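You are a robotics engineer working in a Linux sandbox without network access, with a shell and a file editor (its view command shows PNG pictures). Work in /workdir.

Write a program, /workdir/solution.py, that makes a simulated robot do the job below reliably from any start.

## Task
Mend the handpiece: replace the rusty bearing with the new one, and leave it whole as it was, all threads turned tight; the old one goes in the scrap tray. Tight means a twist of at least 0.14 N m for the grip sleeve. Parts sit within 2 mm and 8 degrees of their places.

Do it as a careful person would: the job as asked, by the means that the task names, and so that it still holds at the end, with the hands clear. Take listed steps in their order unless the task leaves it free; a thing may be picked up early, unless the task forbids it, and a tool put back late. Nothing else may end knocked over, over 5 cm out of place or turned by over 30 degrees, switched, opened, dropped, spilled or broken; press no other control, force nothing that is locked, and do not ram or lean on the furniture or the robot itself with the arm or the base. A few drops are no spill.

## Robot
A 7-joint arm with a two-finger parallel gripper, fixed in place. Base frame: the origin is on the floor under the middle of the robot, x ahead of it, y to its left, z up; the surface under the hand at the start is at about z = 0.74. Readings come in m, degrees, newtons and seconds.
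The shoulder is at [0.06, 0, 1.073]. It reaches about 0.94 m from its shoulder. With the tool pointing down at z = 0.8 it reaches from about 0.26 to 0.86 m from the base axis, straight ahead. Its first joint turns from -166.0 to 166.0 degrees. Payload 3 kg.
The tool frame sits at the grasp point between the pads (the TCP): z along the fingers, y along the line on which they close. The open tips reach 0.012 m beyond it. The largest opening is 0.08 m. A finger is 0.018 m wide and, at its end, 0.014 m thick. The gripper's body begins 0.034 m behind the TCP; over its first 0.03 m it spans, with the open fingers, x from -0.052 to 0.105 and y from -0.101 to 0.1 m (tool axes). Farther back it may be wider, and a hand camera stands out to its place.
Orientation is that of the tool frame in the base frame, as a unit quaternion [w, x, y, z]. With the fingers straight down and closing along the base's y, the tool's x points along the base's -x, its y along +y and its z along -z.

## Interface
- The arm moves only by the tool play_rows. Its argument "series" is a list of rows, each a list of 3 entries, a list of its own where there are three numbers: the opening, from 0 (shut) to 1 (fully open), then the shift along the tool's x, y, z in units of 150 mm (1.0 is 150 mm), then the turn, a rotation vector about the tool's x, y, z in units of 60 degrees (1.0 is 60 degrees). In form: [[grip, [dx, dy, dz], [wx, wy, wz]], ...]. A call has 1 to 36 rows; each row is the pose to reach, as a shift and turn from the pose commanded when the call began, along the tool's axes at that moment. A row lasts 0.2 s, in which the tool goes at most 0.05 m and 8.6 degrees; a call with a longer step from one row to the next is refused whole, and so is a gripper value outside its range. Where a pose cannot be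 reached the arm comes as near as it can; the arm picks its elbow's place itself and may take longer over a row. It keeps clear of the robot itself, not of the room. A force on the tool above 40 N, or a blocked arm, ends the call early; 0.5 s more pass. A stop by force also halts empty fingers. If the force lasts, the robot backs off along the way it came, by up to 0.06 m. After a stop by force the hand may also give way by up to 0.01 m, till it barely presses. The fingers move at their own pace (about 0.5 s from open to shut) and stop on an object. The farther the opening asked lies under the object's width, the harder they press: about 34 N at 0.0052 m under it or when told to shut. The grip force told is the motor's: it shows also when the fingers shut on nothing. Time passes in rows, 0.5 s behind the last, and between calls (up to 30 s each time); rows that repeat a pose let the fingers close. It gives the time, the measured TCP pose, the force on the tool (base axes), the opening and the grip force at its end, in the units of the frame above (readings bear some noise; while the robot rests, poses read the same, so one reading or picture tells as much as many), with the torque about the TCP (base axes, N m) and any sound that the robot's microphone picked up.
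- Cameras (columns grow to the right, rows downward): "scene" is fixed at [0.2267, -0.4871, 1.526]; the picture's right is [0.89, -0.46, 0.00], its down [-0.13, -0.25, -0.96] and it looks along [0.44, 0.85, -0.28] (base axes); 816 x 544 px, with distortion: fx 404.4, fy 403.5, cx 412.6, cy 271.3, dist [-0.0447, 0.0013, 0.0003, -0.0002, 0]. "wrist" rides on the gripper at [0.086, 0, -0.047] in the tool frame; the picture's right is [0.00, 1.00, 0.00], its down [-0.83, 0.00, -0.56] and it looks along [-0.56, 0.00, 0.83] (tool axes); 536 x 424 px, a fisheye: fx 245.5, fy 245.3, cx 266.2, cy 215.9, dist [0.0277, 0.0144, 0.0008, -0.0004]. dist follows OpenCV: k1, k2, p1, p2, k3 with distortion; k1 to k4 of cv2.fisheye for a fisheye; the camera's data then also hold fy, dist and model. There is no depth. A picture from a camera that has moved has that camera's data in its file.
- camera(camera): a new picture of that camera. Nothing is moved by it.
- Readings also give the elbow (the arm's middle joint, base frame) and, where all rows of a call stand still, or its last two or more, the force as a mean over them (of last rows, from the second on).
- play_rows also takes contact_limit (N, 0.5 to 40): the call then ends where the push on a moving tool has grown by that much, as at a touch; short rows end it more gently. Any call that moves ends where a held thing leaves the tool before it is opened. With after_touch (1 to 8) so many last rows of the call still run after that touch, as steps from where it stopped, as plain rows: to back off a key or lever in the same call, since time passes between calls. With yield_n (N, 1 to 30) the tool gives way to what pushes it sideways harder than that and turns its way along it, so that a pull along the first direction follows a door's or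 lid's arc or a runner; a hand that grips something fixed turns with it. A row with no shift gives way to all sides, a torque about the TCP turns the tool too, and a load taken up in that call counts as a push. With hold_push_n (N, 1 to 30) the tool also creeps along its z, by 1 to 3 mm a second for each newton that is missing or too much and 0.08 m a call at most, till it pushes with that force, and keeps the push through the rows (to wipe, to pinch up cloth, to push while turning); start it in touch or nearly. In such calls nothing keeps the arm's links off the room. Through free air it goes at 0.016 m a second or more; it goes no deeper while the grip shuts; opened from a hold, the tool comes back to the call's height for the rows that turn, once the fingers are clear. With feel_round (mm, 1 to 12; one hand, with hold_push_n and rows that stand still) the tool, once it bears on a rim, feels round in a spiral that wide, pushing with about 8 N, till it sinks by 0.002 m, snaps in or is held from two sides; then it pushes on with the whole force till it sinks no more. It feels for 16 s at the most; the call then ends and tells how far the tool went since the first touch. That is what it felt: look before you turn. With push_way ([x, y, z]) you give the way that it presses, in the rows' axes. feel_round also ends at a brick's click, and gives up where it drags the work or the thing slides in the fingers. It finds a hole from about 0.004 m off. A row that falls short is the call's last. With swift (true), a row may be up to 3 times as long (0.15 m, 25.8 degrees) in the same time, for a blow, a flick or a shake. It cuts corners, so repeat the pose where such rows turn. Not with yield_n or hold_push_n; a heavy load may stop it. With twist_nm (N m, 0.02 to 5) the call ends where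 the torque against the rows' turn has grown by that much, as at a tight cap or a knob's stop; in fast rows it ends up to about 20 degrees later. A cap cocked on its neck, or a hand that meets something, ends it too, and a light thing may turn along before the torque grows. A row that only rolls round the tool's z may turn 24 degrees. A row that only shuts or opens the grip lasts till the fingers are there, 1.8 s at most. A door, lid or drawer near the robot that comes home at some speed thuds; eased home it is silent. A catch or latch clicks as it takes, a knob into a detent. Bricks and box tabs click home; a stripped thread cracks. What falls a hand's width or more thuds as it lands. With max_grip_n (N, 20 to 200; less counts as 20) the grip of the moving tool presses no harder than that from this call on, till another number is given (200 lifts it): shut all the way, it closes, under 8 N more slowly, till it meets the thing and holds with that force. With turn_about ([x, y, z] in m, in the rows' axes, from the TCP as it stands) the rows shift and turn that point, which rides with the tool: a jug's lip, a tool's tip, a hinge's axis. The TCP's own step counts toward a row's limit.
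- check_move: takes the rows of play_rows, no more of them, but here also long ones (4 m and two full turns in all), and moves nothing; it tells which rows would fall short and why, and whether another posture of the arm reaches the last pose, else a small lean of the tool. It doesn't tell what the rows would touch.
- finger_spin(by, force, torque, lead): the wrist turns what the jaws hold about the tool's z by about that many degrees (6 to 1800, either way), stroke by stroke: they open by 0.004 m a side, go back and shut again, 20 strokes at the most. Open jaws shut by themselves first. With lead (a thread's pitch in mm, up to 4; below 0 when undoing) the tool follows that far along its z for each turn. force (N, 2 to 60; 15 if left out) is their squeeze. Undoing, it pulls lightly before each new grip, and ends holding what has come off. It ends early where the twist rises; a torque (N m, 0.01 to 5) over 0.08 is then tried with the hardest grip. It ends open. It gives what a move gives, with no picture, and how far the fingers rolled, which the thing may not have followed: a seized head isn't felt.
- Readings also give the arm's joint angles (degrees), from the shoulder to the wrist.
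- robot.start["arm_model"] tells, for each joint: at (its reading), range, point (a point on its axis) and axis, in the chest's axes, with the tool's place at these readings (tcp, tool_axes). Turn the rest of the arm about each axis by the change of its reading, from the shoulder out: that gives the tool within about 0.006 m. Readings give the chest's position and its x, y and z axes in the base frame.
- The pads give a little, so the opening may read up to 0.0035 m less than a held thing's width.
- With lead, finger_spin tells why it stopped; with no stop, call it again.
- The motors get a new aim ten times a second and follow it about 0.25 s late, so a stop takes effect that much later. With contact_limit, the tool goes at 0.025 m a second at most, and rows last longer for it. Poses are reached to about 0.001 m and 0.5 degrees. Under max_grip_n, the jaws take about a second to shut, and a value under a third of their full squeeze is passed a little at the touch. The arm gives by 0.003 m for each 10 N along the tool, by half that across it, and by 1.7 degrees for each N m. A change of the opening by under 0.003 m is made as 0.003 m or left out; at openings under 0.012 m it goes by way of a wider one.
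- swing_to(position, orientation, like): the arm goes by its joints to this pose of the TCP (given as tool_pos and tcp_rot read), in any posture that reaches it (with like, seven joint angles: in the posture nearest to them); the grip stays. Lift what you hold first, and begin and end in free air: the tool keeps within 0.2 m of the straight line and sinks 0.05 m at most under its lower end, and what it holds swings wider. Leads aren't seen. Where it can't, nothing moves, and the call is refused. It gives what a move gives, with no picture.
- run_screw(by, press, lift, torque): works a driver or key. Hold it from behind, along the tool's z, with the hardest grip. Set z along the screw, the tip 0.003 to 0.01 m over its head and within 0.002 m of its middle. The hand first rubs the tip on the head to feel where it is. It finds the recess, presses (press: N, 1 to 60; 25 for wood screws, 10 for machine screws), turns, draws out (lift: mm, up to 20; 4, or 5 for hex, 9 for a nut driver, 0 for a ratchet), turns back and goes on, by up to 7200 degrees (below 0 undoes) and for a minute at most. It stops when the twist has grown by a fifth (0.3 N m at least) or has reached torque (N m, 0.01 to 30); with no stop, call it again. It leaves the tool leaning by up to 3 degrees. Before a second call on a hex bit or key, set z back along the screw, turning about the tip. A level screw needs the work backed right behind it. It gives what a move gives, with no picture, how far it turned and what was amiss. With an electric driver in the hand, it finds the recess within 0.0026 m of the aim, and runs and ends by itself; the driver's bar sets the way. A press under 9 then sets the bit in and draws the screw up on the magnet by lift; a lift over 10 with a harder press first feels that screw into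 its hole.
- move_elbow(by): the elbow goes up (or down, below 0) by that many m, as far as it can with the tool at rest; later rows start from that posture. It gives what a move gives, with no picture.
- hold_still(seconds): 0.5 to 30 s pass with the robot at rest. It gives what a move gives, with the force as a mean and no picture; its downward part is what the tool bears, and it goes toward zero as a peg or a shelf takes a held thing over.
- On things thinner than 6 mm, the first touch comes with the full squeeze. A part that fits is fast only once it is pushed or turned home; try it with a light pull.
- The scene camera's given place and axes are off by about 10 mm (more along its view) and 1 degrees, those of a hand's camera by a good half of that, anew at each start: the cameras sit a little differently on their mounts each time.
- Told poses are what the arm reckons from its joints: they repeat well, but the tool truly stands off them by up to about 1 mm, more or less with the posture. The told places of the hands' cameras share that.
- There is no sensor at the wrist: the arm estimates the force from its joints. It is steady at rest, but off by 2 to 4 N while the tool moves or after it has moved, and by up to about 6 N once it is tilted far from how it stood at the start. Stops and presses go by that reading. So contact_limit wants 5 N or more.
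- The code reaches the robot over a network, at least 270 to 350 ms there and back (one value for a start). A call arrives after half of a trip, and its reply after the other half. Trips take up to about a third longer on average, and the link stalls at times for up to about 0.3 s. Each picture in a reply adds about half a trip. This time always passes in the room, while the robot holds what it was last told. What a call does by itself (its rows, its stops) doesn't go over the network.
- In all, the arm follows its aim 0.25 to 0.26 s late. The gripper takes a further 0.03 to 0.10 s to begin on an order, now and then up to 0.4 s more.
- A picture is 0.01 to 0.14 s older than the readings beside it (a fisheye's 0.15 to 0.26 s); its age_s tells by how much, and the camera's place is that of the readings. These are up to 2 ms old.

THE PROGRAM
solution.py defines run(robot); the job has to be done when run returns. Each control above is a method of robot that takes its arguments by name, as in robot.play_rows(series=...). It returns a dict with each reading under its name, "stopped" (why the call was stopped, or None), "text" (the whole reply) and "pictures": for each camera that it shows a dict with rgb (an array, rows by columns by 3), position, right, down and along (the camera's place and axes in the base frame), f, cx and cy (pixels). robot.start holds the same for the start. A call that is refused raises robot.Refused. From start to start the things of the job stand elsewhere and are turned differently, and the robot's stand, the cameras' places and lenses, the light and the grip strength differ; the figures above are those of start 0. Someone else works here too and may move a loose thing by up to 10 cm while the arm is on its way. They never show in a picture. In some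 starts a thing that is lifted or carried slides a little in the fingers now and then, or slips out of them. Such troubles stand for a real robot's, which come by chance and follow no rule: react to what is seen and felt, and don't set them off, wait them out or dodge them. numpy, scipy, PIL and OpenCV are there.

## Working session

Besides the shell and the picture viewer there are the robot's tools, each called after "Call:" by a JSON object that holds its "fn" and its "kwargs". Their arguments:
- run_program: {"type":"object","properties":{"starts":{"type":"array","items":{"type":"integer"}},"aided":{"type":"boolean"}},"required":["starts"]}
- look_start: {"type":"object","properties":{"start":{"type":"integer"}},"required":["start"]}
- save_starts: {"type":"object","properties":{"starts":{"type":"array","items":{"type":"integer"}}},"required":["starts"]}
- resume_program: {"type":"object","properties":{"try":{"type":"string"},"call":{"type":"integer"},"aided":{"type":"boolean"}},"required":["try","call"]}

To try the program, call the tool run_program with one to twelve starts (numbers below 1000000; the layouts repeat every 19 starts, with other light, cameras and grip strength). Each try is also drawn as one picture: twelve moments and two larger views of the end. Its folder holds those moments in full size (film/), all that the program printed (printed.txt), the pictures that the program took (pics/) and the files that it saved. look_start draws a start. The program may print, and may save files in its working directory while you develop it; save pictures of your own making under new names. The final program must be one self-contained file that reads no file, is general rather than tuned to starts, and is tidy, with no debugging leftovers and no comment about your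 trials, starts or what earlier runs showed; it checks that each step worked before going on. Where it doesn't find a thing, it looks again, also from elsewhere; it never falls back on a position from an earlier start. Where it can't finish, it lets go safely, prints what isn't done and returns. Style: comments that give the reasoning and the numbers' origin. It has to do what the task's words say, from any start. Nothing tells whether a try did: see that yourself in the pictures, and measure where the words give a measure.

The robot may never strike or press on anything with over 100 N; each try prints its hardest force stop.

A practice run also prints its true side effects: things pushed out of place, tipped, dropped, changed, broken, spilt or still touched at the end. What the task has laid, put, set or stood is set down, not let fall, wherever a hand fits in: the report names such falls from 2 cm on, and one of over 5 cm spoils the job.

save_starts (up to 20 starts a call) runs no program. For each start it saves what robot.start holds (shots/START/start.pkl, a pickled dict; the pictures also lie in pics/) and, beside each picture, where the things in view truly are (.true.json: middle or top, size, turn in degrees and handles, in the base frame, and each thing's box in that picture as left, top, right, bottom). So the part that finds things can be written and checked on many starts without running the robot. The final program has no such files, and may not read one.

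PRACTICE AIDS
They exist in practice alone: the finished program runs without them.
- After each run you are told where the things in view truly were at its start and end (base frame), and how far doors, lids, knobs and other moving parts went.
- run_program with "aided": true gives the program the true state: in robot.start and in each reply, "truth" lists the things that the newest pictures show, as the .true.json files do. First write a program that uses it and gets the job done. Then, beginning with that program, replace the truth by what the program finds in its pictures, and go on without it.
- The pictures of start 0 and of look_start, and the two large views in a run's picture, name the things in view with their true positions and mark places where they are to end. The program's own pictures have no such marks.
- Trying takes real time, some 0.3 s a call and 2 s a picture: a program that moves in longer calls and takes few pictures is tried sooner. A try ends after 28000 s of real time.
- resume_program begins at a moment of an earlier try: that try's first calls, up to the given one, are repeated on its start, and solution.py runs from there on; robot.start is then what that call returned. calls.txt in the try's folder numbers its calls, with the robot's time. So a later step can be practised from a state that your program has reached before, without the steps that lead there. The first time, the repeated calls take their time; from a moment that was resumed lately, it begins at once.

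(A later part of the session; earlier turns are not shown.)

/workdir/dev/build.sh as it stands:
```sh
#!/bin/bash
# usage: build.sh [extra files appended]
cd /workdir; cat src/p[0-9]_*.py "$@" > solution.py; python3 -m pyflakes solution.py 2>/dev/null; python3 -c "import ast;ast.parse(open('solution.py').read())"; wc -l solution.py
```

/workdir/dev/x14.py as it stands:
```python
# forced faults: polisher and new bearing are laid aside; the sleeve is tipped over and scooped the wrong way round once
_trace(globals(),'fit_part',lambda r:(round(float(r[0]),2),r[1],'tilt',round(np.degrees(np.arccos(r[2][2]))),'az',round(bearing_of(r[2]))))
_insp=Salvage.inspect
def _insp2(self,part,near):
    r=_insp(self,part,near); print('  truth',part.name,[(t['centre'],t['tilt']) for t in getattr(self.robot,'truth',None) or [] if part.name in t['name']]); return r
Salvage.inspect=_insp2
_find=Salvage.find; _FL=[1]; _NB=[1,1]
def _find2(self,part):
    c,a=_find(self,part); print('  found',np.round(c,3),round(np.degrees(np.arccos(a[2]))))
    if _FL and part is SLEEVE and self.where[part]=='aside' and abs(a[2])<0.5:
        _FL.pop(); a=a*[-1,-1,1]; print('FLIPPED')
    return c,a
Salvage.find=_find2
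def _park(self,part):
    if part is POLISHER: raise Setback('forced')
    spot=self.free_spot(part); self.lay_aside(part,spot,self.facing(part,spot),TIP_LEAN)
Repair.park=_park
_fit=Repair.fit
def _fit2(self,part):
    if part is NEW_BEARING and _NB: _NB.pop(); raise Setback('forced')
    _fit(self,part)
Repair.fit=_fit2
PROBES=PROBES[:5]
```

```bash
cd /workdir && sed -n 460,871p src/p4_job.py
```

```text
        # Where no grip is possible, even a drag that brushes something is worth trying. A round part
        # rolls out from under the fingers after a short way, so it may take several.
        drags, limit = [], min(grip_cost(centre) - 1, 1.5 * WORST)
        for length, way in product((0.05, 0.10), heading(np.arange(0, 360, 30))):
            shifts = np.linspace(0, length, 6)[:, None] * way
            # The part may slide along a wall or away from it, but not into it.
            gaps = np.linalg.norm((centre + shifts[:, None] - walls)[..., :2], axis=-1).min(axis=1)
            cost, stance = min((max(pressing(*stance, shift)[0] for shift in shifts), stance)
                               for stance in stances)
            if cost < limit and gaps.min() > min(gaps[0], part.width / 2) - 0.002:
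                then = grip_cost(centre + shifts[-1])
                if then < limit:
                    drags.append((cost + then + 60 * length, *stance, *shifts[-1]))
        if not drags:
            return False
        _, top, yaw, lean, *shift = min(drags)
        point = pressing(top, yaw, lean, 0)[1]
        self.misses.append((centre, yaw, lean))
        self.travel(point, yaw, lean, 0)
        arm.to_height(point[2] + 0.015, step=0.005, touch=TOUCH + 2)
        arm.to_height(point[2] - 0.005, step=0.002, touch=TOUCH)
        # The arm gives by 0.3 mm for each newton, so this presses with some 10 N.
        arm.to_height(arm.position[2] - 0.003)
        arm.go(arm.aim + shift, step=0.003, touch=2 * TOUCH)
        arm.to_height(arm.aim[2] + 0.02, step=0.004)
        return True

    def seize(self, part, centre, axis, leans, turns):
        def best(place):
            return min(self.grips(part, place, axis, leans, turns), default=[np.inf])

        arm, grip = self.arm, best(centre)
        if grip[0] > AWKWARD and self.drag(part, centre, axis, lambda place: best(place)[0]):
            raise Setback("it had to be dragged clear")
        if grip[0] == np.inf:
            raise Setback("the hand cannot get at it")
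        _, yaw, lean, least, most, *point = grip
        self.misses.append((centre, yaw, lean))
        self.travel(point, yaw, lean, most + 0.012)
        if not arm.sink(point, 0.004, TOUCH + 2):
            arm.to_height(arm.position[2] + 0.001)
        arm.grip(part._replace(width=least, opening=most + 0.012), most - least)
        self.misses.clear()

    def lay_aside(self, part, spot, yaw, lean):
        """Lay the held part down on the bench."""
        arm = self.arm
        arm.to_height(arm.aim[2] + 0.03, step=0.008)
        self.travel(spot, wrist_yaw(yaw, spot), lean)
        arm.to_height(BENCH + 0.07, step=0.02)
        # The fingers open only a little, so that a round part comes to rest between them.
        opening = arm.now["width"] + 0.006
        with suppress(Setback):     # if it slips now, it is as good as down
            arm.set_down(BENCH)
        arm.release(opening)
        self.robot.hold_still(seconds=1)
        arm.to_height(BENCH + 0.07, step=0.006)
        self.where[part], self.spots[part] = "aside", spot

    def rescue(self, part):
        """Take a loose part in the hand or, if it cannot be held upright yet, lay it down better."""
        arm, (centre, axis) = self.arm, self.find(part)
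        tilt = min(part.tilts, key=lambda rest: abs(rest - np.degrees(np.arccos(axis[2]))))
        any_turn = range(0, 360, 90 if part is POLISHER else 15)
        if part is OLD_BEARING or tilt == 0 or (part is NEW_BEARING and tilt == 180):
            self.seize(part, centre, axis, LEANS, any_turn)
            self.hold(part, centre - waist(part) * UP)
            arm.to_height(arm.aim[2] + 0.03, step=0.008)
        elif self.where[part] == "astray":
            spot = self.free_spot(part)
            self.seize(part, centre, axis, LOW_LEANS, any_turn)
            self.lay_aside(part, spot, arm.yaw + self.facing(part, spot) - bearing_of(axis), arm.lean)
        elif part is not NEW_BEARING and tilt != 180:
            # A quarter turn of the lean stands it up; the hand cannot lean far either way.
            self.seize(part, centre, axis, (SCOOP_LEAN,), (0,))
            axis = np.sin(np.radians(tilt)) * heading(arm.yaw) + np.cos(np.radians(tilt)) * UP
            self.hold(part, centre - waist(part) * axis, tilt)
            arm.to_height(arm.aim[2] + 0.03, step=0.008)
            # Facing outwards at a fair distance, the wrist's joints allow that much lean.
            self.travel(SHOULDER + 0.64 * heading(radial(centre)), radial(centre), SCOOP_LEAN + tilt)
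        else:
            # What stands on its head or on its edge is tipped over.
            self.seize(part, centre, axis, (18,), (0, 180))
            self.lay_aside(part, self.spots[part], self.facing(part, self.spots[part]), TIP_LEAN)

    def facing(self, part, spot):
        """The yaw at which the hand can best lean far over at a spot."""
        return self.stance(part, spot + 0.03 * UP, (TIP_LEAN,))[1]


class Repair(Salvage):
    """The steps of the job. Each is checked, and tried again from what is then seen."""

    screwed = True      # the sleeve is on its thread

    def bring(self, part, goals):
        """Move a part to the first of the goals, until it is found at one of them."""
        unsure, failures = False, 0
        for _ in range(28):
            try:
                if unsure:
                    self.let_go()
                    self.where[part], unsure = self.whereabouts(part), False
                elif self.where[part] != "hand":
                    self.take(part)
                    failures = 0
                elif failures > 1:
                    self.let_go()   # it may sit askew in the fingers, so it is taken afresh
                elif goals[0] == "home":
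                    self.fit(part)
                elif part is OLD_BEARING:
                    self.scrap(part)
                else:
                    self.park(part)
            except Setback as setback:
                print(f"{part.name}: {setback}")
                unsure, failures = self.where[part] != "hand" or not self.arm.load, failures + 1
            if self.where[part] in goals and not unsure:
                return
        raise Setback(f"the {part.name} could not be moved")

    def let_go(self):
        """Lay down what is held, and open the fingers."""
        arm = self.arm
        if arm.load:
            part = next(part for part in self.where if part.name == arm.load.name)
            spot = self.free_spot(part)
            # The camera stays off the bench at these leans, and even a flipped wrist reaches them.
            _, yaw, lean = self.stance(part, spot + 0.03 * UP, (np.clip(arm.lean, -30, 40),))
            self.lay_aside(part, spot, yaw, lean)
        arm.go(opening=max(arm.opening, OLD_BEARING.opening))

    def whereabouts(self, part):
        self.where[part] = "astray"
        self.over_home(part, (0,))
        if self.is_home(part, self.look()):
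            return "home"
        # A bearing that has fallen into the tray is still to be set down properly.
        seated = part is not OLD_BEARING and self.is_seated(part, self.approach(part, LEANS)[0])
        return "seat" if seated else "astray"

    def shared_lean(self, part):
        """A part stays upright only if it is set down with the lean with which it was picked up."""
        if part is OLD_BEARING:
            return 0
        ends = at(self.home, HOMES[part] + part.hang), self.seat(part) + part.hang * UP
        return min(LEANS, key=lambda lean: sum(self.stance(part, end, (lean,))[0] for end in ends))

    def close_on(self, part, point):
        """Come down around a part that stands at a point, and grip it."""
        arm = self.arm
        if not arm.sink(point, 0.005, TOUCH + 2):
            raise Setback(f"the fingers met something beside the {part.name}")
        arm.grip(part)
        self.hold(part, at(point, arm.position[2] - part.hang))

    def take(self, part):
        {"home": self.take_off, "seat": self.pick_up}.get(self.where[part], self.rescue)(part)

    def take_off(self, part):
        """Take a part off the handpiece."""
        arm, grip, lean = self.arm, at(self.home, HOMES[part] + part.hang), self.shared_lean(part)
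        self.over_home(part, (0,) if part is SLEEVE and self.screwed else (lean,))
        view = self.look()
        if part is POLISHER:
            grip[2] -= min(0, head_sag(view, at(self.home, POLISHER_TOP)))
        elif part is SLEEVE and self.screwed:
            self.unscrew()
        elif not self.is_home(part, view):
            raise Setback("it is not on the handpiece")
        if arm.load and abs(lean) > 1:
            # The sleeve is unscrewed upright, and then gripped anew with the lean.
            arm.go(grip - 0.004 * UP, step=0.003, touch=TOUCH)
            arm.release(part.opening)
            self.over_home(part, (lean,))
        if not arm.load:
            arm.go(grip + 0.015 * UP, step=0.02)
            self.close_on(part, grip)
        # Straight up and slowly, until the part is off the spindle.
        arm.go(at(self.home, SPINDLE_TOP + part.hang + 0.008), step=0.004 if part is POLISHER else 0.008)

    def around_sleeve(self, foot):
        """Centre the open fingers on the fitted sleeve, whose lower end is at that height."""
        self.arm.go(at(self.home, foot + SLEEVE.hang), opening=SLEEVE.opening, step=0.005, touch=TOUCH + 2)

    def unscrew(self):
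        """Turn the sleeve back until a light pull lifts it; ends holding it."""
        arm = self.arm
        arm.go(at(self.home, SPINDLE_TOP), step=0.02)
        self.around_sleeve(COLLAR_TOP)
        # One call manages a little less than the three turns.
        for turn in (950, 250, 250, 250, 400, 400, 950):
            arm.spin(by=-turn, force=60, lead=-1000 * THREAD_PITCH)
            if turn < 950 and arm.try_grip(SLEEVE):
                start = arm.position[2]
                free = arm.to_height(start + 0.008, step=0.002, touch=TOUCH + 2)
                if free and arm.position[2] > start + 0.006:
                    self.screwed = False
                    self.hold(SLEEVE, at(self.home, arm.position[2] - SLEEVE.hang))
                    return
                arm.release(SLEEVE.opening)
            self.around_sleeve(HOMES[SLEEVE])
        raise Setback("it did not come off its thread")

    def pick_up(self, part):
        """Take a part from its seat."""
        arm, name = self.arm, SEATS[part][0]
        if not any(self.is_seated(part, view) for view in self.approach(part, (self.shared_lean(part),))):
            raise Setback(f"it is not on the {name}")
        foot = self.seat(part)
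        self.close_on(part, foot + part.hang * UP)
        arm.to_height(foot[2] + part.hang + 0.012, step=0.003)
        # A part that jams takes the light plate along; then it is set back and gripped anew.
        if not self.track(name, self.look()) and not self.recognise(name, self.look()):
            arm.to_height(foot[2] + part.hang - 0.002, step=0.003, touch=TOUCH)
            arm.release(part.opening)
            raise Setback(f"the {name} came along")
        arm.to_height(foot[2] + part.hang + HOVER, step=0.008)

    def hang(self, part, view):
        """How far below the TCP the held part now ends; it may have slid in the fingers."""
        foot = view.tcp + self.offset * heading(view.yaw) - self.drop * UP
        if part is NEW_BEARING or self.arm.lean > STEEP:
            return self.drop
        if part is POLISHER:
            return self.drop + head_sag(view, foot + POLISHER_LENGTH * UP)
        return self.drop + sleeve_sag(view, foot)

    def measure_tip(self, *views):
        """The polisher can hang crooked by a few degrees, which is millimetres at its tip. Its
        shank is faint against some backgrounds, so only what two pictures agree on is believed."""
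        tips = [np.zeros(3)]
        for view in views:
            head = view.tcp + self.offset * heading(view.yaw)
            head[2] += POLISHER.hang - self.hang(POLISHER, view)
            tips.append(turned(shank_tip(view, head), -view.yaw))
        tip = np.median(tips, axis=0)
        # A drawing on the card behind it can mislead both, so plumb remains the second guess.
        self.tips = [tip, np.zeros(3)] if np.linalg.norm(tip) > 0.0012 else [tip]

    def look_from_above(self):
        self.arm.to_height(max(self.arm.aim[2], TRAVEL), step=0.025)
        return self.look()

    def insert(self, part, foot, mouth, hang, force=TOUCH):
        """Lower the held part until its lower end, which enters at the height of the mouth, is at
        the foot. Where it is blocked, it is tried again a little aside."""
        arm = self.arm
        # How well its height is known; a bearing's slide in the fingers is not measured.
        play = {POLISHER: 0.004, SLEEVE: 0.006}.get(part, 0.010)
        level = mouth + hang + play
        for probe, tip in product(PROBES, self.tips):
            axis = foot + turned([probe[0] / 1000 - self.offset, probe[1] / 1000, 0], arm.yaw)
            entry = axis - turned(tip, arm.yaw)
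            arm.go(at(entry, level), step=0.01)
            # The polisher's tip goes in first; then the hand comes over it and so sets it upright.
            if part is POLISHER and not arm.go(at(entry, mouth + hang - 0.005), step=0.002, touch=TOUCH + 2):
                arm.to_height(level, step=0.005)
                continue
            # A touch may be no more than a chamfer that guides the part, so it is followed up.
            for _ in range(4):
                before = arm.position[2]
                arm.go(at(axis, foot[2] + hang - 0.007), step=0.004, touch=force)
                short = arm.position[2] - foot[2] - hang
                if short < -0.005:
                    arm.to_height(mouth + hang + play, step=0.005)
                    raise Setback("there was nothing under it")
                if short < play:
                    return
                if before - arm.position[2] < 0.001:
                    break
            level = mouth + hang + play if part is POLISHER else arm.position[2] + 0.004
            arm.to_height(level, step=0.005)
        arm.to_height(mouth + hang + play, step=0.005)
        raise Setback("it would not go into its place")

    def park(self, part):
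        """Stand the held polisher or sleeve on the parts board."""
        arm = self.arm
        before = self.look_from_above()
        after, close = self.approach(part, (arm.lean,))
        if part is POLISHER:
            self.measure_tip(before, after)
        foot = self.seat(part)
        self.insert(part, foot, BLOCK_TOP if part is POLISHER else PEG_TOP, self.hang(part, close))
        arm.release(part.opening)
        arm.to_height(foot[2] + part.hang + HOVER + 0.02, step=0.015)
        view = self.look()
        self.track("board", view)
        if not self.is_seated(part, view):
            raise Setback("it did not stay on the board")
        self.where[part] = "seat"

    def scrap(self, part):
        """Lay the held bearing on the tray's floor. It need not stay level."""
        arm = self.arm
        self.approach(part, LEANS)
        foot = self.seat(part)
        arm.go(foot + 0.025 * UP, step=0.02)
        arm.set_down(TRAY_FLOOR)
        arm.release(part.opening)
        # So light a part can cling to a pad; then the fingers close on it again.
        arm.to_height(arm.aim[2] + 0.02, step=0.01)
        if arm.try_grip(part):
            raise Setback("it clung to a finger")
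        if not self.is_seated(part, self.look_from_above()):
            raise Setback("it did not stay in the tray")
        self.where[part] = "seat"

    def fit(self, part):
        """Put the held part on the handpiece."""
        arm, foot = self.arm, at(self.home, HOMES[part])
        before = self.look_from_above() if part is POLISHER else None
        self.over_home(part, (arm.lean,))
        after = self.look()
        if part is POLISHER and arm.lean < STEEP:
            self.measure_tip(before, after)
        hang = self.hang(part, after)
        # The polisher has to pass the chuck's catch, which takes up to 20 N.
        self.insert(part, foot, SPINDLE_TOP, hang, 26 if part is POLISHER else TOUCH)
        arm.release(part.opening)
        self.over_home(part, (0,))
        if not self.is_home(part, self.look()):
            raise Setback("it did not stay on the handpiece")
        self.where[part] = "home"

    def run_down(self):
        """Spin the sleeve down its thread; True once it bears on the collar."""
        arm = self.arm
        self.over_home(SLEEVE, (0,))
        arm.go(at(self.home, SPINDLE_TOP), step=0.02)
        self.around_sleeve(HOMES[SLEEVE])
        self.screwed = True
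        for _ in range(4):
            reason = arm.spin(by=1200, force=30, lead=1000 * THREAD_PITCH, torque=TIGHT + 0.08)
            if "twist" in reason and collar_gap(self.look(), self.home) < 0.001:
                return True
            self.around_sleeve(COLLAR_TOP + 0.002)
        return False

    def tighten(self):
        """Screw the sleeve tight. If it misses its thread, it is taken off and put on afresh."""
        arm = self.arm
        for tries_left in (2, 1, 0):
            if self.run_down():
                break
            if not tries_left:
                raise Setback("the grip sleeve did not run down its thread")
            self.bring(SLEEVE, ("hand",))
            self.bring(SLEEVE, ("home",))
        # The arm's torque estimate is off by some 0.1 N m, so a margin is added. The pads hold up
        # to 0.4 N m or more, but that depends on the strength of the grip.
        for margin in (0.2, 0.1, 0.1):
            arm.go(at(self.home, COLLAR_TOP + SLEEVE.hang + 0.001), self.home[2] + 20, 0, SLEEVE.opening)
            arm.grip(SLEEVE)
            tight = arm.twist(40, TIGHT + margin)
            arm.release(SLEEVE.opening)
            if tight:
                return
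        raise Setback("the twist did not rise")

    def press_polisher(self):
        """See that the polisher's head is as low as it was, and press it down if not."""
        arm = self.arm
        for force in (25, 32, 39, None):
            self.over_home(POLISHER, (0,))
            if head_sag(self.look(), at(self.home, POLISHER_TOP)) > -0.0015:
                return
            if force:
                arm.go(at(self.home, TRAVEL), opening=0)
                arm.to_height(POLISHER_TOP + FINGERTIP - 0.012, step=0.003, touch=force)
                arm.to_height(TRAVEL)
        raise Setback("the polisher stands too high")

    def steps(self):
        return (("find the handpiece", self.survey),
                ("pull the polisher", lambda: self.bring(POLISHER, ("seat", "aside"))),
                ("take off the grip sleeve", lambda: self.bring(SLEEVE, ("seat", "aside"))),
                ("scrap the rusty bearing", lambda: self.bring(OLD_BEARING, ("seat",))),
                ("fit the new bearing", lambda: self.bring(NEW_BEARING, ("home",))),
                ("put on the grip sleeve", lambda: self.bring(SLEEVE, ("home",))),
                ("tighten the grip sleeve", self.tighten),
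                ("put in the polisher", lambda: self.bring(POLISHER, ("home",))),
                ("press the polisher home", self.press_polisher))

    def can_skip(self, step):
        """A lost rusty bearing or a slack sleeve need not keep the handpiece in pieces."""
        return not self.arm.load and (step.startswith("scrap") and self.where[OLD_BEARING] == "astray"
                                      or step.startswith("tighten") and self.where[SLEEVE] == "home")

    def withdraw(self):
        try:
            self.let_go()
            self.arm.to_height(max(self.arm.aim[2], BENCH + 0.28))
        except (Setback, self.robot.Refused) as reason:
            print(f"The hand could not be withdrawn: {reason}.")


def run(robot):
    repair, undone = Repair(robot), []
    steps = repair.steps()
    for number, (name, step) in enumerate(steps):
        try:
            step()
        except Exception as reason:     # whatever it is, the hand still has to let go and withdraw
            print(f"Could not {name}: {reason}.")
            if not repair.can_skip(name):
                undone += [name for name, _ in steps[number:]]
                break
            undone.append(name)
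    repair.withdraw()
    print(f"Not done: {'; '.join(undone)}." if undone else "The handpiece is mended.")
```

```bash
cd /workdir && dev/build.sh dev/debug.py dev/x14.py && cat dev/debug.py && cat src/p2_vision.py
```

```text
1724 solution.py


# ---- development logging only
import pickle as _pk, sys as _sys, traceback as _tb
_LOG=open('log.txt','w'); _K=[0]
def _log(*a): print(*a,file=_LOG,flush=True)
def _who():
    f=_sys._getframe(2); n=[]
    while f:
        if f.f_code.co_name not in('<genexpr>','<lambda>','run','_plain_run','go','look','to_height','call','<module>','wrapped') and 'self' in f.f_locals: n.append(f.f_code.co_name)
        f=f.f_back
    return '/'.join(n[::-1][-3:])
class _Robot:
    def __init__(s,r): s.r=r; s.start=r.start; s.Refused=r.Refused; s.job=None
    def __getattr__(s,name):
        def call(**kw):
            out=getattr(s.r,name)(**kw); w=_who()
            if name=='camera':
                s.truth=out.get('truth'); j=s.job; tag='%03d_%s'%(_K[0],w.replace('/','-')); _K[0]+=1
                _pk.dump(dict(pic=out['pictures']['wrist'],reading={k:v for k,v in j.arm.now.items() if k not in('pictures','truth')},truth=out.get('truth'),mount=j.mount,home=j.home,poses=dict(j.poses),card=j.card),open(tag+'.pkl','wb'))
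                _log('   pic',tag,[(t['name'][:6],t.get('centre'),t.get('tilt')) for t in out.get('truth') or [] if j.arm.load and j.arm.load.name in t['name']] or '')
            elif name!='check_move':
                R=quaternion_axes(out['tcp_rot'])
                _log('%6.1f'%out['t'],w,name[:4],np.round(out['tool_pos'],4).tolist(),'y%.0f l%.0f'%(bearing_of(R[:,1])-90,np.degrees(np.arcsin(np.hypot(*R[:2,2])))),'F',out['ft_force'],'T',out['ft_torque'][2],'w',out['width'],out['gripper_force'],'J3 %.0f J5 %.0f J6 %.0f'%tuple(out['joint angles'][k] for k in (2,4,5)),kw.get('contact_limit',''),(out['stopped'] or '').replace('the force on the tool changed by as much as was asked','touch').replace('stopped in ','')[:60],[x for x in out['text'].split('\n') if x.startswith(('heard','fingers rolled'))] or '')
            return out
        return call
def _trace(owner,name,fmt=lambda r:r):
    f=owner[name] if isinstance(owner,dict) else getattr(owner,name)
    def wrapped(*a,**k):
        r=f(*a,**k)
        with np.printoptions(precision=4,suppress=True): _log('     >',name,[getattr(x,'name',x) for x in a if isinstance(x,(str,Part))],fmt(r))
        return r
    if isinstance(owner,dict): owner[name]=wrapped
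    else: setattr(owner,name,wrapped)
for _n in('head_sag','sleeve_sag','shank_tip','collar_gap','find_card','identify'): _trace(globals(),_n)
for _n in('shared_lean','is_home','is_seated','whereabouts'): _trace(Repair,_n)
_tr=Workplace.track
def _track(self,name,view):
    old=self.poses[name].copy(); r=_tr(self,name,view)
    if not r or distance(old,self.poses[name])>0.0015: _log('     > track',name,r,np.round(old,4),np.round(locate(view,LOOSE[name],old)[0],4),round(locate(view,LOOSE[name],old)[1],2))
    return r
Workplace.track=_track
_st=Workplace.stance
def _stance(self,part,point,leans):
    r=_st(self,part,point,leans)
    if _sys._getframe(1).f_code.co_name!='<genexpr>': _log('     > stance',part.name,np.round(point,4),np.round(r,2))
    return r
Workplace.stance=_stance
_init=Workplace.__init__
def _init2(self,robot): _init(self,robot); robot.job=self
Workplace.__init__=_init2
_plain_run=run
def run(robot):
    r=_Robot(robot)
    try: _plain_run(r)
    except Exception: print(_tb.format_exc()[-1500:])
    _log('mount',np.round(r.job.mount*1e3,1),'home',r.job.home,r.job.poses)
# ------------------------------------------------------------------------------------------ seeing

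# Light and colour cast vary, so all colours are taken relative to the bench's green, (1, 1, 1).
# Then a white plate is about (1.4, 1.3, 1.7), the stand (0.4, 0.6, 1.1), the tray (1.3, 0.2, 0.4),
# the polisher (0.15, 0.7, 0.5) and rust (0.6, 0.3, 0.2). Ratios hold in the hand's shadow, too.
COLOURS = {
    "bench": lambda r, g, b: (abs(r - g) < 0.12 * g) & (abs(b - g) < 0.12 * g),
    "white": lambda r, g, b: ((b > 1.12 * g) & (abs(r - g) < 0.2 * g) & (g > 0.7)
                              | (r > 1.25) & (g > 1.2) & (b > 1.35)),       # overexposed
    "blue": lambda r, g, b: (b > 1.8 * r) & (b > 1.4 * g) & (b > 0.25),
    "red": lambda r, g, b: (r > 2.6 * g) & (b > 1.1 * g) & (r > 0.3),
    "green": lambda r, g, b: (g > 1.9 * r) & (g > 1.05 * b) & (g > 0.12),
    "rust": lambda r, g, b: (r > 1.3 * g) & (b < 1.0 * g) & (r > 0.15),
    "steel": lambda r, g, b: (b > 1.1 * g) & (r > 0.8 * g) & (r < 1.25 * g),
}
# Mixes of the channels in which a thing of that colour is brighter than what lies around it.
SHADES = {"white": (0.25, 0.25, 0.5), "dark": (-0.25, -0.25, -0.5), "green": (-1, 1, 0),
          "blue": (-1, 0, 1), "red": (1, -1, 0)}


def sample(image, pixels):
    flat = np.asarray(pixels, np.float32).reshape(-1, pixels.shape[-2], 2)
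    values = cv2.remap(image, flat, None, cv2.INTER_LINEAR, borderMode=cv2.BORDER_REPLICATE)
    return values.reshape(pixels.shape[:-1] + image.shape[2:])


def contrast(a, b, gain):
    """How unlike two colours are, from 0 to 1. Hue counts most, as shadows only dim."""
    ratio = np.log((a + 0.05) / (b + 0.05))
    light = ratio.mean(axis=-1, keepdims=True)
    return np.tanh(gain * (abs(light[..., 0]) / 0.8 + abs(ratio - light).sum(axis=-1) / 0.5))


def bench_colour(rgb):
    """Under any colour cast the bench is the greenest large surface; it fills a third or more of
    a picture, and its greenness is about 0.13 above that of grey things."""
    pixels = cv2.blur(rgb, (5, 5))[::4, ::4].reshape(-1, 3) + 1
    pixels = pixels[pixels[:, 1] > 30]
    greenness = np.log(pixels) @ [-0.5, 1, -0.5]
    return np.median(pixels[abs(greenness - np.percentile(greenness, 85)) < 0.05], axis=0)


class View:
    """A picture of the wrist camera. The mount is the camera's shift and turn (in radians) from
    the place that the robot tells, in the camera's axes."""

    def __init__(self, reply, reading, mount):
        picture = reply["pictures"]["wrist"]
        told_axes = np.transpose([picture["right"], picture["down"], picture["along"]])
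        self.told = np.array(picture["position"]), Rotation.from_matrix(told_axes).as_matrix()
        self.focal = np.array([picture["f"], picture["fy"]])
        self.centre = np.array([picture["cx"], picture["cy"]])
        self.lens = [*picture["dist"][::-1], 1]
        self.tcp = np.array(reading["tool_pos"])
        self.tool = quaternion_axes(reading["tcp_rot"])
        self.yaw, self.opening = bearing_of(self.tool[:, 1]) - 90, reading["width"]
        self.earlier = None     # a view from the same place, to compare with
        self.remount(mount)
        rgb = np.asarray(picture["rgb"], np.float32)
        self.rgb = rgb / bench_colour(rgb)
        self.smooth = cv2.GaussianBlur(self.rgb, (0, 0), 0.8)

    def remount(self, mount):
        position, axes = self.told
        self.eye = position + axes @ mount[:3]
        self.axes = axes @ Rotation.from_rotvec(mount[3:6]).as_matrix()

    def project(self, points):
        q = (points - self.eye) @ self.axes
        radius = np.hypot(q[..., 0], q[..., 1]) + 1e-12
        angle = np.arctan2(radius, q[..., 2])
        bent = angle * np.polyval(self.lens, angle ** 2)
        return q[..., :2] * (bent / radius)[..., None] * self.focal + self.centre

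    def sees(self, points):
        """Which points lie in the picture's lit circle and not behind the fingers or the palm."""
        pixels = self.project(points)
        size = np.array(self.rgb.shape[1::-1])
        seen = np.all((pixels > 4) & (pixels < size - 5), axis=-1)
        seen &= np.linalg.norm(pixels - self.centre, axis=-1) < 1.1 * self.focal[0]
        eye, way = (self.eye - self.tcp) @ self.tool, (points - self.eye) @ self.tool + 1e-9
        seen &= way[..., 2] > -0.2 * way[..., 0]
        for box in hand_boxes(self.opening)[:4]:
            ends = (box - eye) / way[..., None, :]
            enters, leaves = ends.min(-2).max(-1), ends.max(-2).min(-1)
            seen &= (enters > leaves) | (enters > 1)
        return seen

    def shade(self, name, smooth=False):
        rgb = self.smooth if smooth else self.rgb
        mix = rgb @ np.array(SHADES[name], np.float32)
        # The tray's walls and floor are lit very differently; only their redness is the same.
        return mix / (rgb[..., 0] + 0.3) if name == "red" else mix

    def colours(self, points):
        return sample(self.smooth, self.project(points))

    def shows(self, colour, points):
        """Which of the points have that colour."""
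        return COLOURS[colour](*np.moveaxis(self.colours(points), -1, 0))

    def novelty(self, points):
        """How much the points differ from the earlier view, or else from bare bench."""
        colours = self.colours(points)
        before = self.earlier.colours(points) if self.earlier else np.clip(colours[..., 1:2], 0.6, 1.2)
        return contrast(colours, before, 2) ** 2

    def dark_spot(self, point, radius, rim):
        """By what share a level disc is darker than a circle around it."""
        light = self.shade("white")
        inner = sample(light, self.project(point + circle(radius / 2, 0))).mean()
        return 1 - inner / np.percentile(sample(light, self.project(point + circle(rim, 0))), 25)


def circle(radius, z, count=36):
    return radius * heading(np.arange(count) * 360 / count) + z * UP


def bench_grid(centre, reach, z, pitch):
    steps = np.arange(-reach, reach + pitch / 2, pitch)
    x, y = np.meshgrid(centre[0] + steps, centre[1] + steps)
    return np.stack([x, y, np.full_like(x, z)], axis=-1)


# The outline of a thing's top, in its own axes. If its side has the top's colour, the edge that
# faces the camera is seen at the foot instead. Round things have no half size and no yaw. The
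# tolerance, in pixels, is wider for rounded or slanted walls.
Outline = namedtuple("Outline", "shade points normals foot half tolerance")
# Pixels of a view at which points of an outline were found; usable are all that could be seen.
Edges = namedtuple("Edges", "view points pixels normals usable found")


def box_outline(shade, half, z, corner, foot=None, tolerance=1):
    points, normals = [], []
    for axis, sign in ((0, 1), (0, -1), (1, 1), (1, -1)):
        normal, along, length = sign * np.eye(3)[axis], np.eye(3)[1 - axis], half[1 - axis]
        for t in np.linspace(corner - length, length - corner, int(length / 0.002)):
            points.append(half[axis] * normal + t * along + z * UP)
            normals.append(normal)
    return Outline(shade, np.array(points), np.array(normals), foot, half, tolerance)


def round_outline(shade, radius, z, foot=None):
    return Outline(shade, circle(radius, z), circle(1, 0), foot, None, 1)


def head_outline(top):
    return round_outline("green", HEAD_RADIUS, top, foot=top - HEAD_HEIGHT)


STAND = box_outline("blue", (0.036, 0.048), BENCH + 0.007, corner=0.010, tolerance=1.5)
LOOSE = {"board": box_outline("white", (0.055, 0.028), PLATE_TOP, corner=0.004),
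         "holder": box_outline("white", (0.048, 0.028), PLATE_TOP, corner=0.004),
         "tray": box_outline("red", (0.0545, 0.039), TRAY_RIM, corner=0.010, foot=TRAY_FLOOR,
                             tolerance=2.5)}


def silhouette(view, outline, pose):
    """The outline as this view has it: its points, their pixels and the normals in the picture."""
    points, normals = outline.points.copy(), turned(outline.normals, pose[2])
    if outline.foot is not None:
        points[np.sum(normals * (view.eye - placed(points, pose)), axis=1) > 0, 2] = outline.foot
    world = placed(points, pose)
    pixels = view.project(world)
    along = view.project(world + 1e-4 * np.cross(UP, normals)) - pixels
    across = along[:, ::-1] * [-1, 1] / np.linalg.norm(along, axis=1, keepdims=True)
    outward = np.sum(across * (view.project(world + 1e-4 * normals) - pixels), axis=1)
    return points, pixels, across * np.sign(outward)[:, None]


def find_edges(view, outline, pose, slack=0):
    """Find an outline's edges to a fraction of a pixel. It may lie up to slack pixels off."""
    points, pixels, normals = silhouette(view, outline, pose)
    usable = view.sees(placed(points, pose))
    if slack:
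        smooth = view.shade(outline.shade, smooth=True)
        shifts = np.mgrid[-slack:slack + 1, -slack:slack + 1].reshape(2, -1).T[:, None]
        fall = (sample(smooth, pixels + shifts - 1.5 * normals)
                - sample(smooth, pixels + shifts + 1.5 * normals))
        # Clipped, so that many fair edges count for more than a few glaring ones.
        pixels = pixels + shifts[np.argmax((np.clip(fall, -0.1, 0.2) + 0.05 * fall) @ usable)]
    # The steepest fall of the shade within 2.5 px, by a Gaussian's derivative of 1 px.
    image, offsets = view.shade(outline.shade), np.arange(-22, 23) / 4
    line = pixels[:, None] + offsets[:, None] * normals[:, None]
    along = (normals[:, ::-1] * [-1, 1])[:, None]
    profile = sum(sample(image, line + side * along) for side in (-1, 0, 1)) / 3
    x = np.arange(-12, 13) / 4
    kernel = x * np.exp(-x * x / 2)
    fall = -cv2.filter2D(profile, -1, kernel[None] / kernel[13:].sum())[:, 12:-12]
    peak = np.clip(fall.argmax(axis=1), 1, fall.shape[1] - 2)
    before, top, after = (fall[np.arange(len(peak)), peak + k] for k in (-1, 0, 1))
    found = usable & (top >= before) & (top >= after) & (top > 0.06)
    offset = offsets[12 + peak] + (before - after) / np.minimum(before - 2 * top + after, -1e-9) / 8
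    return Edges(view, points, pixels + np.where(found, offset, 0)[:, None] * normals, normals,
                 usable, found)


def misfit(edges, pose):
    """How far, in pixels, the outline at a pose lies outside the edges that were found."""
    off = edges.view.project(placed(edges.points, pose)) - edges.pixels
    return np.sum(off * edges.normals, axis=1) * edges.found


def support(edges, outline, pose):
    """The share of the outline that is borne out. Ends and sides count apart, as the sides alone
    also fit a thing that was pushed along them."""
    good = edges.found & (abs(misfit(edges, pose)) < outline.tolerance)
    ends = abs(outline.normals[:, 0]) > 0.7
    return min(good[part].sum() / max(edges.usable[part].sum(), part.sum() / 2)
               for part in (ends, ~ends))


def locate(view, outline, pose, slack=3):
    """Fit an outline near a pose; gives the better pose and its support."""
    pose, free = np.array(pose, float), 3 if outline.half else 2
    for play in (slack, 0, 0):
        edges = find_edges(view, outline, pose, play)
        if edges.found.sum() < 10:
            return pose, 0.0
        pose[:free] = least_squares(lambda x: misfit(edges, [*x, pose[2]]), pose[:free],
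                                    loss="soft_l1" if play else "cauchy", f_scale=0.4 * outline.tolerance,
                                    x_scale=[0.001, 0.001, 1][:free]).x
    return pose, support(edges, outline, pose)


def search(view, outline, centre, reach):
    """Rough poses, best first, at which a rectangle of the outline's colour and size stands out."""
    pitch = 0.0025
    grid = bench_grid(centre, reach + 0.06, outline.points[0, 2], pitch)
    seen = view.sees(grid)
    inside = seen & view.shows(outline.shade, grid)
    inside &= np.linalg.norm(grid[..., :2] - SHOULDER[:2], axis=-1) < 0.92    # in the arm's reach
    # The card shows pictures of the stand, but only the real one has the bench around it.
    outside = seen & ~view.shows("bench", grid) if outline is STAND else inside

    def share(mask, kernel):
        total, count = (cv2.filter2D(np.float32(m), -1, np.float32(kernel / kernel.sum()),
                                     borderType=cv2.BORDER_CONSTANT) for m in (mask, seen))
        return total / np.maximum(count, 0.6)

    yaws, scores = np.arange(0, 180, 5), []
    for yaw in yaws:
        local = turned(bench_grid((0, 0), 0.08, 0, pitch), -yaw)
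        out = np.max(abs(local[..., :2]) - outline.half, axis=-1)
        scores.append(share(inside, out < 0) - share(outside, (out > 0.002) & (out < 0.012)))
    best, poses = np.max(scores, axis=0), []
    while best.max() > 0.3 and len(poses) < 5:
        row, column = np.unravel_index(best.argmax(), best.shape)
        point = grid[row, column]
        poses.append(at(point, yaws[np.argmax([score[row, column] for score in scores])]))
        best[np.linalg.norm(grid - point, axis=-1) < 0.045] = 0
    return poses


def identify(view, name, centre, reach):
    """The pose of a loose thing that is in full view somewhere in reach of a point, or None."""
    outline, fits = LOOSE[name], []
    # Board and holder differ only by 14 mm in length. So each must fit better than the other does,
    # be that centred on it or flush with either end.
    rival = {"board": "holder", "holder": "board"}.get(name)
    for rough in search(view, outline, centre, reach):
        pose, share = locate(view, outline, rough, slack=5)
        if share > 0.6 and view.sees(placed(outline.points, pose)).mean() > 0.85:
            if rival:
                share -= max(locate(view, LOOSE[rival], pose + shift * heading(pose[2]), 0)[1]
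                             for shift in (-0.007, 0, 0.007))
            fits.append((share, *pose))
    return np.array(max(fits)[1:]) if fits and max(fits)[0] > 0.1 else None


def adjust(sightings, mount, poses, loss):
    """Fit the camera's mount and the things' poses together to edges from several views.
    A sighting is (name, outline, edges)."""
    names, views = list(poses), {edges.view for _, _, edges in sightings}
    start = np.concatenate([mount, *poses.values()])
    # The task gives the mount to about 6 mm and 0.6 degrees. A round thing keeps its yaw.
    has_yaw = {name for name, outline, _ in sightings if outline.half}
    doubt = np.concatenate([[0.006] * 3, [0.01] * 3,
                            *([0.05, 0.05, 20 if name in has_yaw else 1e-3] for name in names)])

    def residuals(x):
        for view in views:
            view.remount(x[:6])
        pose = dict(zip(names, x[6:].reshape(-1, 3)))
        prior = (x - np.r_[np.zeros(6), start[6:]]) / doubt
        return np.concatenate([misfit(edges, pose[name]) for name, _, edges in sightings] + [prior])

    x = least_squares(residuals, start, loss=loss, f_scale=0.4, x_scale=doubt).x
    residuals(x)
    return x[:6], dict(zip(names, x[6:].reshape(-1, 3)))


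def find_card(view, stand):
    """The pose of the middle of the instruction card's lower edge (yaw: into the card), or None.
    That edge is the long line behind the stand at which the bench turns into white."""
    pitch = 0.005
    local = np.stack(np.broadcast_arrays(np.arange(0.04, 0.5, pitch)[:, None],
                                         np.arange(-0.45, 0.45, pitch), BENCH), axis=-1)
    best, pose = 25, None
    for yaw in stand[2] + np.arange(-30, 31, 2):
        grid = placed(local, at(stand, yaw))
        white, bench = view.shows("white", grid) & view.sees(grid), view.shows("bench", grid)
        edge = ~white[:-20] & white[2:-18] & ~bench[12:-8] & ~bench[20:]
        counts = cv2.boxFilter(np.float32(edge), -1, (round(CARD_WIDTH / pitch), 1),
                               normalize=False, borderType=cv2.BORDER_CONSTANT)
        if counts.max() > best:
            best, row = counts.max(), counts.max(axis=1).argmax()
            pose = at(grid[row + 1, counts[row] == best].mean(axis=0), yaw)
    return pose


def head_sag(view, top):
    """How far the top of the polisher's head is below a point."""
    outline, drops = head_outline(top[2]), np.arange(-0.016, 0.016, 0.0002)
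    front = abs(outline.normals @ view.tool[:, 1]) < 0.6      # the rest may be behind the pads
    image = view.shade("green", smooth=True)
    points, _, normals = silhouette(view, outline, at(top, 0))
    pixels = view.project(points + at(top, 0) - drops[:, None, None] * UP)
    fall = sample(image, pixels - normals) - sample(image, pixels + normals)
    return drops[fall[:, front].mean(axis=1).argmax()]


def sleeve_sag(view, foot):
    """How far the sleeve's lower end is below a point, by the edges that its two rims make."""
    facing = heading(bearing_of(view.eye - foot) + np.arange(-40, 41, 10))
    rims = foot + np.vstack([0.0125 * facing, SLEEVE_LENGTH * UP - 0.0075 * facing])
    drops = np.arange(-0.005, 0.018, 0.0002)
    above, below = (view.colours(rims - (drops + half)[:, None, None] * UP) for half in (-0.0008, 0.0008))
    return drops[np.sqrt(abs(above - below).sum(axis=-1)).mean(axis=1).argmax()]


def shank_tip(view, head):
    """How far the tip of the held polisher lies off the plumb line under the middle of its head."""
    side = view.tool[:, 1]
    ahead, offsets = np.cross(side, UP), np.arange(-0.004, 0.0041, 0.0002)[:, None]

    def rod(tips, first, last):
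        """How much the 3 mm shank differs from both its flanks over a stretch of its length."""
        points = head + np.linspace(first, last, 8)[:, None] * (tips - head)[:, None]
        left, right, *inner = (sample(view.rgb, view.project(points + off * side))
                               for off in (-0.0024, 0.0024, -0.001, 0, 0.001))
        return np.mean([np.minimum(abs(c - left).sum(-1), abs(c - right).sum(-1)) for c in inner], (0, 2))

    plumb = head - (POLISHER_LENGTH - HEAD_HEIGHT / 2) * UP
    tip = plumb + offsets[rod(plumb + offsets * side, 0.55, 0.9).argmax()] * side
    # Seen aslant from above, a tip that swings ahead makes the shank look shorter. Its rounded
    # end alone does so by 0.9 mm.
    tips = tip + offsets * ahead
    tip = tips[(rod(tips, 0.93, 1.0) - rod(tips, 1.04, 1.11)).argmax()] - 0.0009 * ahead
    return tip - plumb


def collar_gap(view, axis):
    """The height of the dark gap between the collar and the sleeve's lower rim."""
    heights = COLLAR_TOP + np.arange(-0.006, 0.016, 0.00025)
    facing = heading(bearing_of(view.eye - axis) + np.arange(-30, 31, 5))
    points = at(axis, 0) + 0.013 * facing + heights[:, None, None] * UP
    light = sample(view.shade("white"), view.project(points)).mean(axis=1)
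    return 0.00025 * np.sum(light < 0.55 * np.percentile(light, 70))


def contour(part):
    """Where a part's contour runs, as rows of height, radius and angle round its axis. The sides
    are at 90 and 270 degrees from the point of a rim that is seen farthest along the axis."""
    rows = []
    for piece in part.shape:
        heights, radii = np.transpose(piece)
        for height in np.linspace(heights[0], heights[-1], int(np.ptp(heights) / 0.004) + 2):
            rows += [(height, np.interp(height, heights, radii), angle) for angle in (90, 270)]
        for end, middle in ((0, 180), (-1, 0)):
            angles = middle + np.linspace(-70, 70, int(radii[end] / 0.0016))
            rows += [(*piece[end], angle) for angle in angles]
    return np.array(rows)


def likeness(views, part, poses, floor, gap):
    """How well poses (waist and axis) of a loose part explain the views, judged by the colours a
    gap inside and outside its contour. A resting attitude on the floor is the most likely."""
    centre, axis = poses[:, None, :3], unit(poses[:, None, 3:])
    height, radius, angle = contour(part).T[..., None]
    sin, cos = np.sin(np.radians(angle)), np.cos(np.radians(angle))
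    spine, score = centre + (height - waist(part)) * axis, 0
    for view in views:
        sight = unit(view.eye - centre)
        side, facing = unit(np.cross(sight, axis)), np.sum(sight * axis, axis=-1, keepdims=True)
        points = spine + radius * (sin * side + cos * np.cross(side, axis) * np.where(facing < 0, -1, 1))
        normal = unit((abs(facing) + 0.1) * sin * side + cos * np.cross(side, sight))
        inner, outer = points - np.minimum(gap, radius) * normal, points + gap * normal
        inside = view.colours(inner)
        step = contrast(inside, view.colours(outer), 1.5)
        edge = view.novelty(inner) * (step + 1 - view.novelty(outer)) / 2
        if part is POLISHER:
            # The faint shank shows as a line that differs from both its flanks.
            line = np.minimum(*(contrast(inside, view.colours(p), 3) for p in (outer, 2 * spine - outer)))
            green = view.shows("green", inner)
            edge = np.where(radius[:, 0] < 0.002, line * ~green, edge * green)
        score += edge.mean(axis=1) / len(views)
    lowest = np.min(spine[..., 2] - radius[:, 0] * np.hypot(axis[..., 0], axis[..., 1]), axis=1)
    odd = abs(np.degrees(np.arccos(axis[..., 2])) - part.tilts).min(axis=1)
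    return score - 20 * abs(np.minimum(lowest - floor, 0.002)) - 0.003 * np.minimum(odd, 25)


def fit_part(views, part, near):
    """The (likeness, waist, axis) of a part that lies near a point of a level floor. Of random
    poses, the best are kept and scattered ever more narrowly."""
    views = [view for view in views if view.sees(near + circle(0.02, 0.01)).all()] or views
    random, count = np.random.default_rng(0), 6000
    tilts = np.radians(random.choice(part.tilts, (count, 1)))
    axes = np.sin(tilts) * heading(random.uniform(0, 360, count)) + np.cos(tilts) * UP
    poses = np.hstack([near + random.uniform([-0.5, -0.5, 0], [0.5, 0.5, 1], (count, 3)) * part.width, axes])
    for spread in (1, 1, 0.7, 0.7, 0.5, 0.3, 0.2, 0.1, 0.05, 0):
        scores = likeness(views, part, poses, near[2], 0.001 + 0.002 * spread)
        best = poses[np.argsort(-scores)[:40]]
        scatter = random.normal(0, [0.002] * 3 + [0.1] * 3, (800, 6))
        poses = np.vstack([best, np.repeat(best, 20, axis=0) + spread * scatter])
    return scores.max(), best[0, :3], unit(best[0, 3:])


def new_spots(views, part, centre, reach):
    """Places where something of a part's colour and size has turned up, the plainest first."""
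    pitch = 0.002
    grid = bench_grid(centre, reach, BENCH + 0.012, pitch)
    seen = [view.sees(grid) for view in views]
    votes = sum(s * view.shows(part.colour, grid) * view.novelty(grid) for s, view in zip(seen, views))
    share = np.float32(votes / np.maximum(sum(seen), 3))
    size = part.width / 3 / pitch
    score = cv2.GaussianBlur(share, (0, 0), size) - cv2.GaussianBlur(share, (0, 0), 2 * size)
    spots, least = [], max(score.max() / 3, 0.03)
    while score.max() > least and len(spots) < 8:
        spots.append(grid[np.unravel_index(score.argmax(), score.shape)])
        score[np.linalg.norm(grid - spots[-1], axis=-1) < 0.025] = 0
    return spots
```

Call:
{"fn": "run_program", "kwargs": {"starts": [80,75,72,77], "aided": true}}

```text
start 80: the program ran to its end; ended at 1254 s after 430 calls; force stops 0; side effects: none; picture: runs/069_start80/film.png
truly, at the start (base frame, m): new bearing middle [0.485, 0.548, 0.765], turned -40.0 degrees; grip sleeve middle [0.395, 0.677, 0.853], turned -45.0 degrees; rubber polisher middle [0.395, 0.677, 0.892], turned -45.0 degrees; scrap tray top [0.543, 0.665, 0.744], turned 32.0 degrees
truly, at the end (base frame, m): grip sleeve middle [0.395, 0.677, 0.853], turned 2.0 degrees; rubber polisher middle [0.395, 0.677, 0.892], turned -105.0 degrees; rusty bearing middle [0.536, 0.656, 0.747], turned -6.0 degrees; scrap tray top [0.543, 0.665, 0.744], turned 32.0 degrees; scrap tray middle [0.543, 0.665, 0.751], turned 32.0 degrees; parts board middle [0.281, 0.791, 0.754], turned -45.0 degrees; bearing holder middle [0.504, 0.532, 0.753], turned -40.0 degrees; leaflet middle [0.655, 0.866, 0.873], turned -43.0 degrees
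polisher: forced
polisher: forced
grip sleeve: the grip sleeve slipped out of the fingers
  truth grip sleeve [([0.344, 0.418, 0.753], 96)]
  found [0.344 0.418 0.753] 96
new bearing: forced
new bearing: forced
new bearing: the new bearing slipped out of the fingers
  truth new bearing [([0.194, 0.62, 0.743], 0)]
  found [0.193 0.621 0.743] 180
  truth grip sleeve [([0.374, 0.479, 0.753], 96)]
  found [0.373 0.48  0.753] 96
FLIPPED
grip sleeve: it had to be dragged clear
  truth grip sleeve [([0.331, 0.474, 0.753], 95)]
  found [0.331 0.474 0.753] 96
  truth grip sleeve [([0.375, 0.477, 0.753], 96)]
  found [0.375 0.477 0.753] 96
  truth polisher [([0.292, 0.582, 0.757], 180)]
  found [0.291 0.582 0.744] 179
  truth polisher [([0.278, 0.545, 0.75], 90)]
  found [0.273 0.533 0.75 ] 90
polisher: the arm fell short of a pose
polisher: the arm fell short of a pose
  truth polisher []
  found [0.31  0.574 0.745] 178
  truth polisher [([0.274, 0.545, 0.75], 90)]
  found [0.269 0.533 0.75 ] 90
The handpiece is mended.

start 75: the program ran to its end; ended at 1046 s after 371 calls; force stops 0; side effects: none; picture: runs/069_start75/film.png
truly, at the start (base frame, m): new bearing middle [0.464, 0.506, 0.765], turned -17.0 degrees; grip sleeve middle [0.43, 0.642, 0.853], turned -45.0 degrees; rubber polisher middle [0.43, 0.642, 0.892], turned -45.0 degrees; scrap tray top [0.542, 0.63, 0.744], turned -81.0 degrees
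truly, at the end (base frame, m): grip sleeve middle [0.43, 0.642, 0.853], turned -31.0 degrees; rubber polisher middle [0.43, 0.642, 0.892], turned -164.0 degrees; rusty bearing middle [0.546, 0.631, 0.747], turned 95.0 degrees; scrap tray top [0.542, 0.63, 0.744], turned -81.0 degrees; scrap tray middle [0.542, 0.63, 0.751], turned -81.0 degrees; bearing holder middle [0.487, 0.499, 0.753], turned -17.0 degrees; parts board middle [0.317, 0.755, 0.754], turned -45.0 degrees; leaflet middle [0.686, 0.813, 0.873], turned -34.0 degrees
polisher: forced
polisher: forced
new bearing: forced
new bearing: forced
  truth new bearing [([0.39, 0.401, 0.743], 0)]
  found [0.391 0.402 0.743] 180
  truth grip sleeve [([0.225, 0.628, 0.753], 96)]
  found [0.226 0.628 0.753] 96
FLIPPED
grip sleeve: it would not go into its place
grip sleeve: it would not go into its place
  truth grip sleeve [([0.228, 0.616, 0.768], 180)]
  found [0.228 0.617 0.769] 179
  truth grip sleeve [([0.233, 0.63, 0.753], 96)]
  found [0.234 0.63  0.753] 96
  truth polisher [([0.24, 0.432, 0.75], 90)]
polisher: it was not found
  truth polisher [([0.24, 0.432, 0.75], 90)]
  found [0.247 0.444 0.75 ] 91
  truth polisher [([0.297, 0.504, 0.75], 90)]
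  found [0.31  0.503 0.75 ] 91
The handpiece is mended.

start 72: the program ran to its end; ended at 849 s after 302 calls; force stops 0; side effects: none; picture: runs/069_start72/film.png
truly, at the start (base frame, m): new bearing middle [0.452, 0.451, 0.765], turned -30.0 degrees; grip sleeve middle [0.465, 0.536, 0.853], turned -45.0 degrees; rubber polisher middle [0.465, 0.536, 0.892], turned -45.0 degrees; scrap tray top [0.589, 0.556, 0.744], turned -57.0 degrees
truly, at the end (base frame, m): grip sleeve middle [0.465, 0.536, 0.854], turned -178.0 degrees; rubber polisher middle [0.465, 0.536, 0.892], turned 136.0 degrees; rusty bearing middle [0.589, 0.556, 0.747], turned -81.0 degrees; scrap tray top [0.589, 0.556, 0.744], turned -57.0 degrees; bearing holder middle [0.473, 0.44, 0.753], turned -30.0 degrees; scrap tray middle [0.589, 0.556, 0.751], turned -57.0 degrees; parts board middle [0.352, 0.649, 0.754], turned -45.0 degrees; leaflet middle [0.749, 0.723, 0.873], turned -39.0 degrees
polisher: forced
polisher: forced
new bearing: forced
new bearing: forced
  truth new bearing [([0.405, 0.336, 0.743], 0)]
  found [0.405 0.336 0.743] 0
  truth grip sleeve [([0.275, 0.546, 0.753], 96)]
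  found [0.275 0.545 0.753] 96
FLIPPED
grip sleeve: it would not go into its place
grip sleeve: it would not go into its place
  truth grip sleeve [([0.198, 0.533, 0.753], 96)]
  found [0.198 0.533 0.753] 98
  truth polisher [([0.291, 0.382, 0.757], 180)]
  found [0.291 0.381 0.744] 179
  truth polisher [([0.333, 0.414, 0.75], 90)]
  found [0.32  0.417 0.75 ] 91
The handpiece is mended.

start 77: the program ran to its end; ended at 1941 s after 785 calls; force stops 0; side effects: none; picture: runs/069_start77/film.png
truly, at the start (base frame, m): new bearing middle [0.541, 0.376, 0.765], turned -38.0 degrees; grip sleeve middle [0.43, 0.501, 0.853], turned -45.0 degrees; rubber polisher middle [0.43, 0.501, 0.892], turned -45.0 degrees; scrap tray top [0.634, 0.432, 0.744], turned -43.0 degrees
truly, at the end (base frame, m): grip sleeve middle [0.43, 0.501, 0.854], turned 119.0 degrees; rubber polisher middle [0.35, 0.413, 0.746], turned -31.0 degrees; rusty bearing middle [0.634, 0.432, 0.747], turned -81.0 degrees; scrap tray top [0.634, 0.432, 0.744], turned -43.0 degrees; parts board middle [0.317, 0.614, 0.754], turned -45.0 degrees; leaflet middle [0.602, 0.688, 0.873], turned -44.0 degrees; bearing holder middle [0.56, 0.362, 0.753], turned -38.0 degrees; scrap tray middle [0.634, 0.432, 0.751], turned -43.0 degrees
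polisher: forced
polisher: forced
new bearing: forced
new bearing: forced
  truth new bearing []
  found [0.23  0.499 0.743] 180
  truth grip sleeve []
  found [0.441 0.304 0.753] 96
FLIPPED
grip sleeve: it would not go into its place
grip sleeve: it would not go into its place
  truth grip sleeve []
  found [0.431 0.301 0.769] 180
  truth grip sleeve []
  found [0.437 0.301 0.753] 96
grip sleeve: the arm fell short of a pose
  truth grip sleeve []
  found [0.438 0.301 0.754] 96
  truth grip sleeve []
  found [0.432 0.301 0.753] 96
grip sleeve: the grip sleeve slipped out of the fingers
  truth grip sleeve []
  found [0.41  0.279 0.753] 96
  truth grip sleeve []
  found [0.43  0.302 0.753] 96
  truth polisher []
  found [0.338 0.399 0.745] 179
polisher: the polisher slipped out of the fingers
  truth polisher []
  found [0.338 0.4   0.745] 179
  truth polisher [([0.31, 0.362, 0.757], 180)]
  found [0.311 0.361 0.745] 179
  truth polisher [([0.317, 0.359, 0.75], 90)]
  found [0.304 0.36  0.75 ] 93
polisher: the fingers did not close on the polisher
polisher: the arm fell short of a pose
polisher: the arm fell short of a pose
polisher: the arm fell short of a pose
polisher: the arm fell short of a pose
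polisher: the arm fell short of a pose
polisher: the arm fell short of a pose
polisher: the arm fell short of a pose
polisher: the arm fell short of a pose
polisher: the arm fell short of a pose
polisher: the arm fell short of a pose
polisher: the arm fell short of a pose
Could not put in the polisher: the polisher could not be moved.
Not done: put in the polisher; press the polisher home.
```

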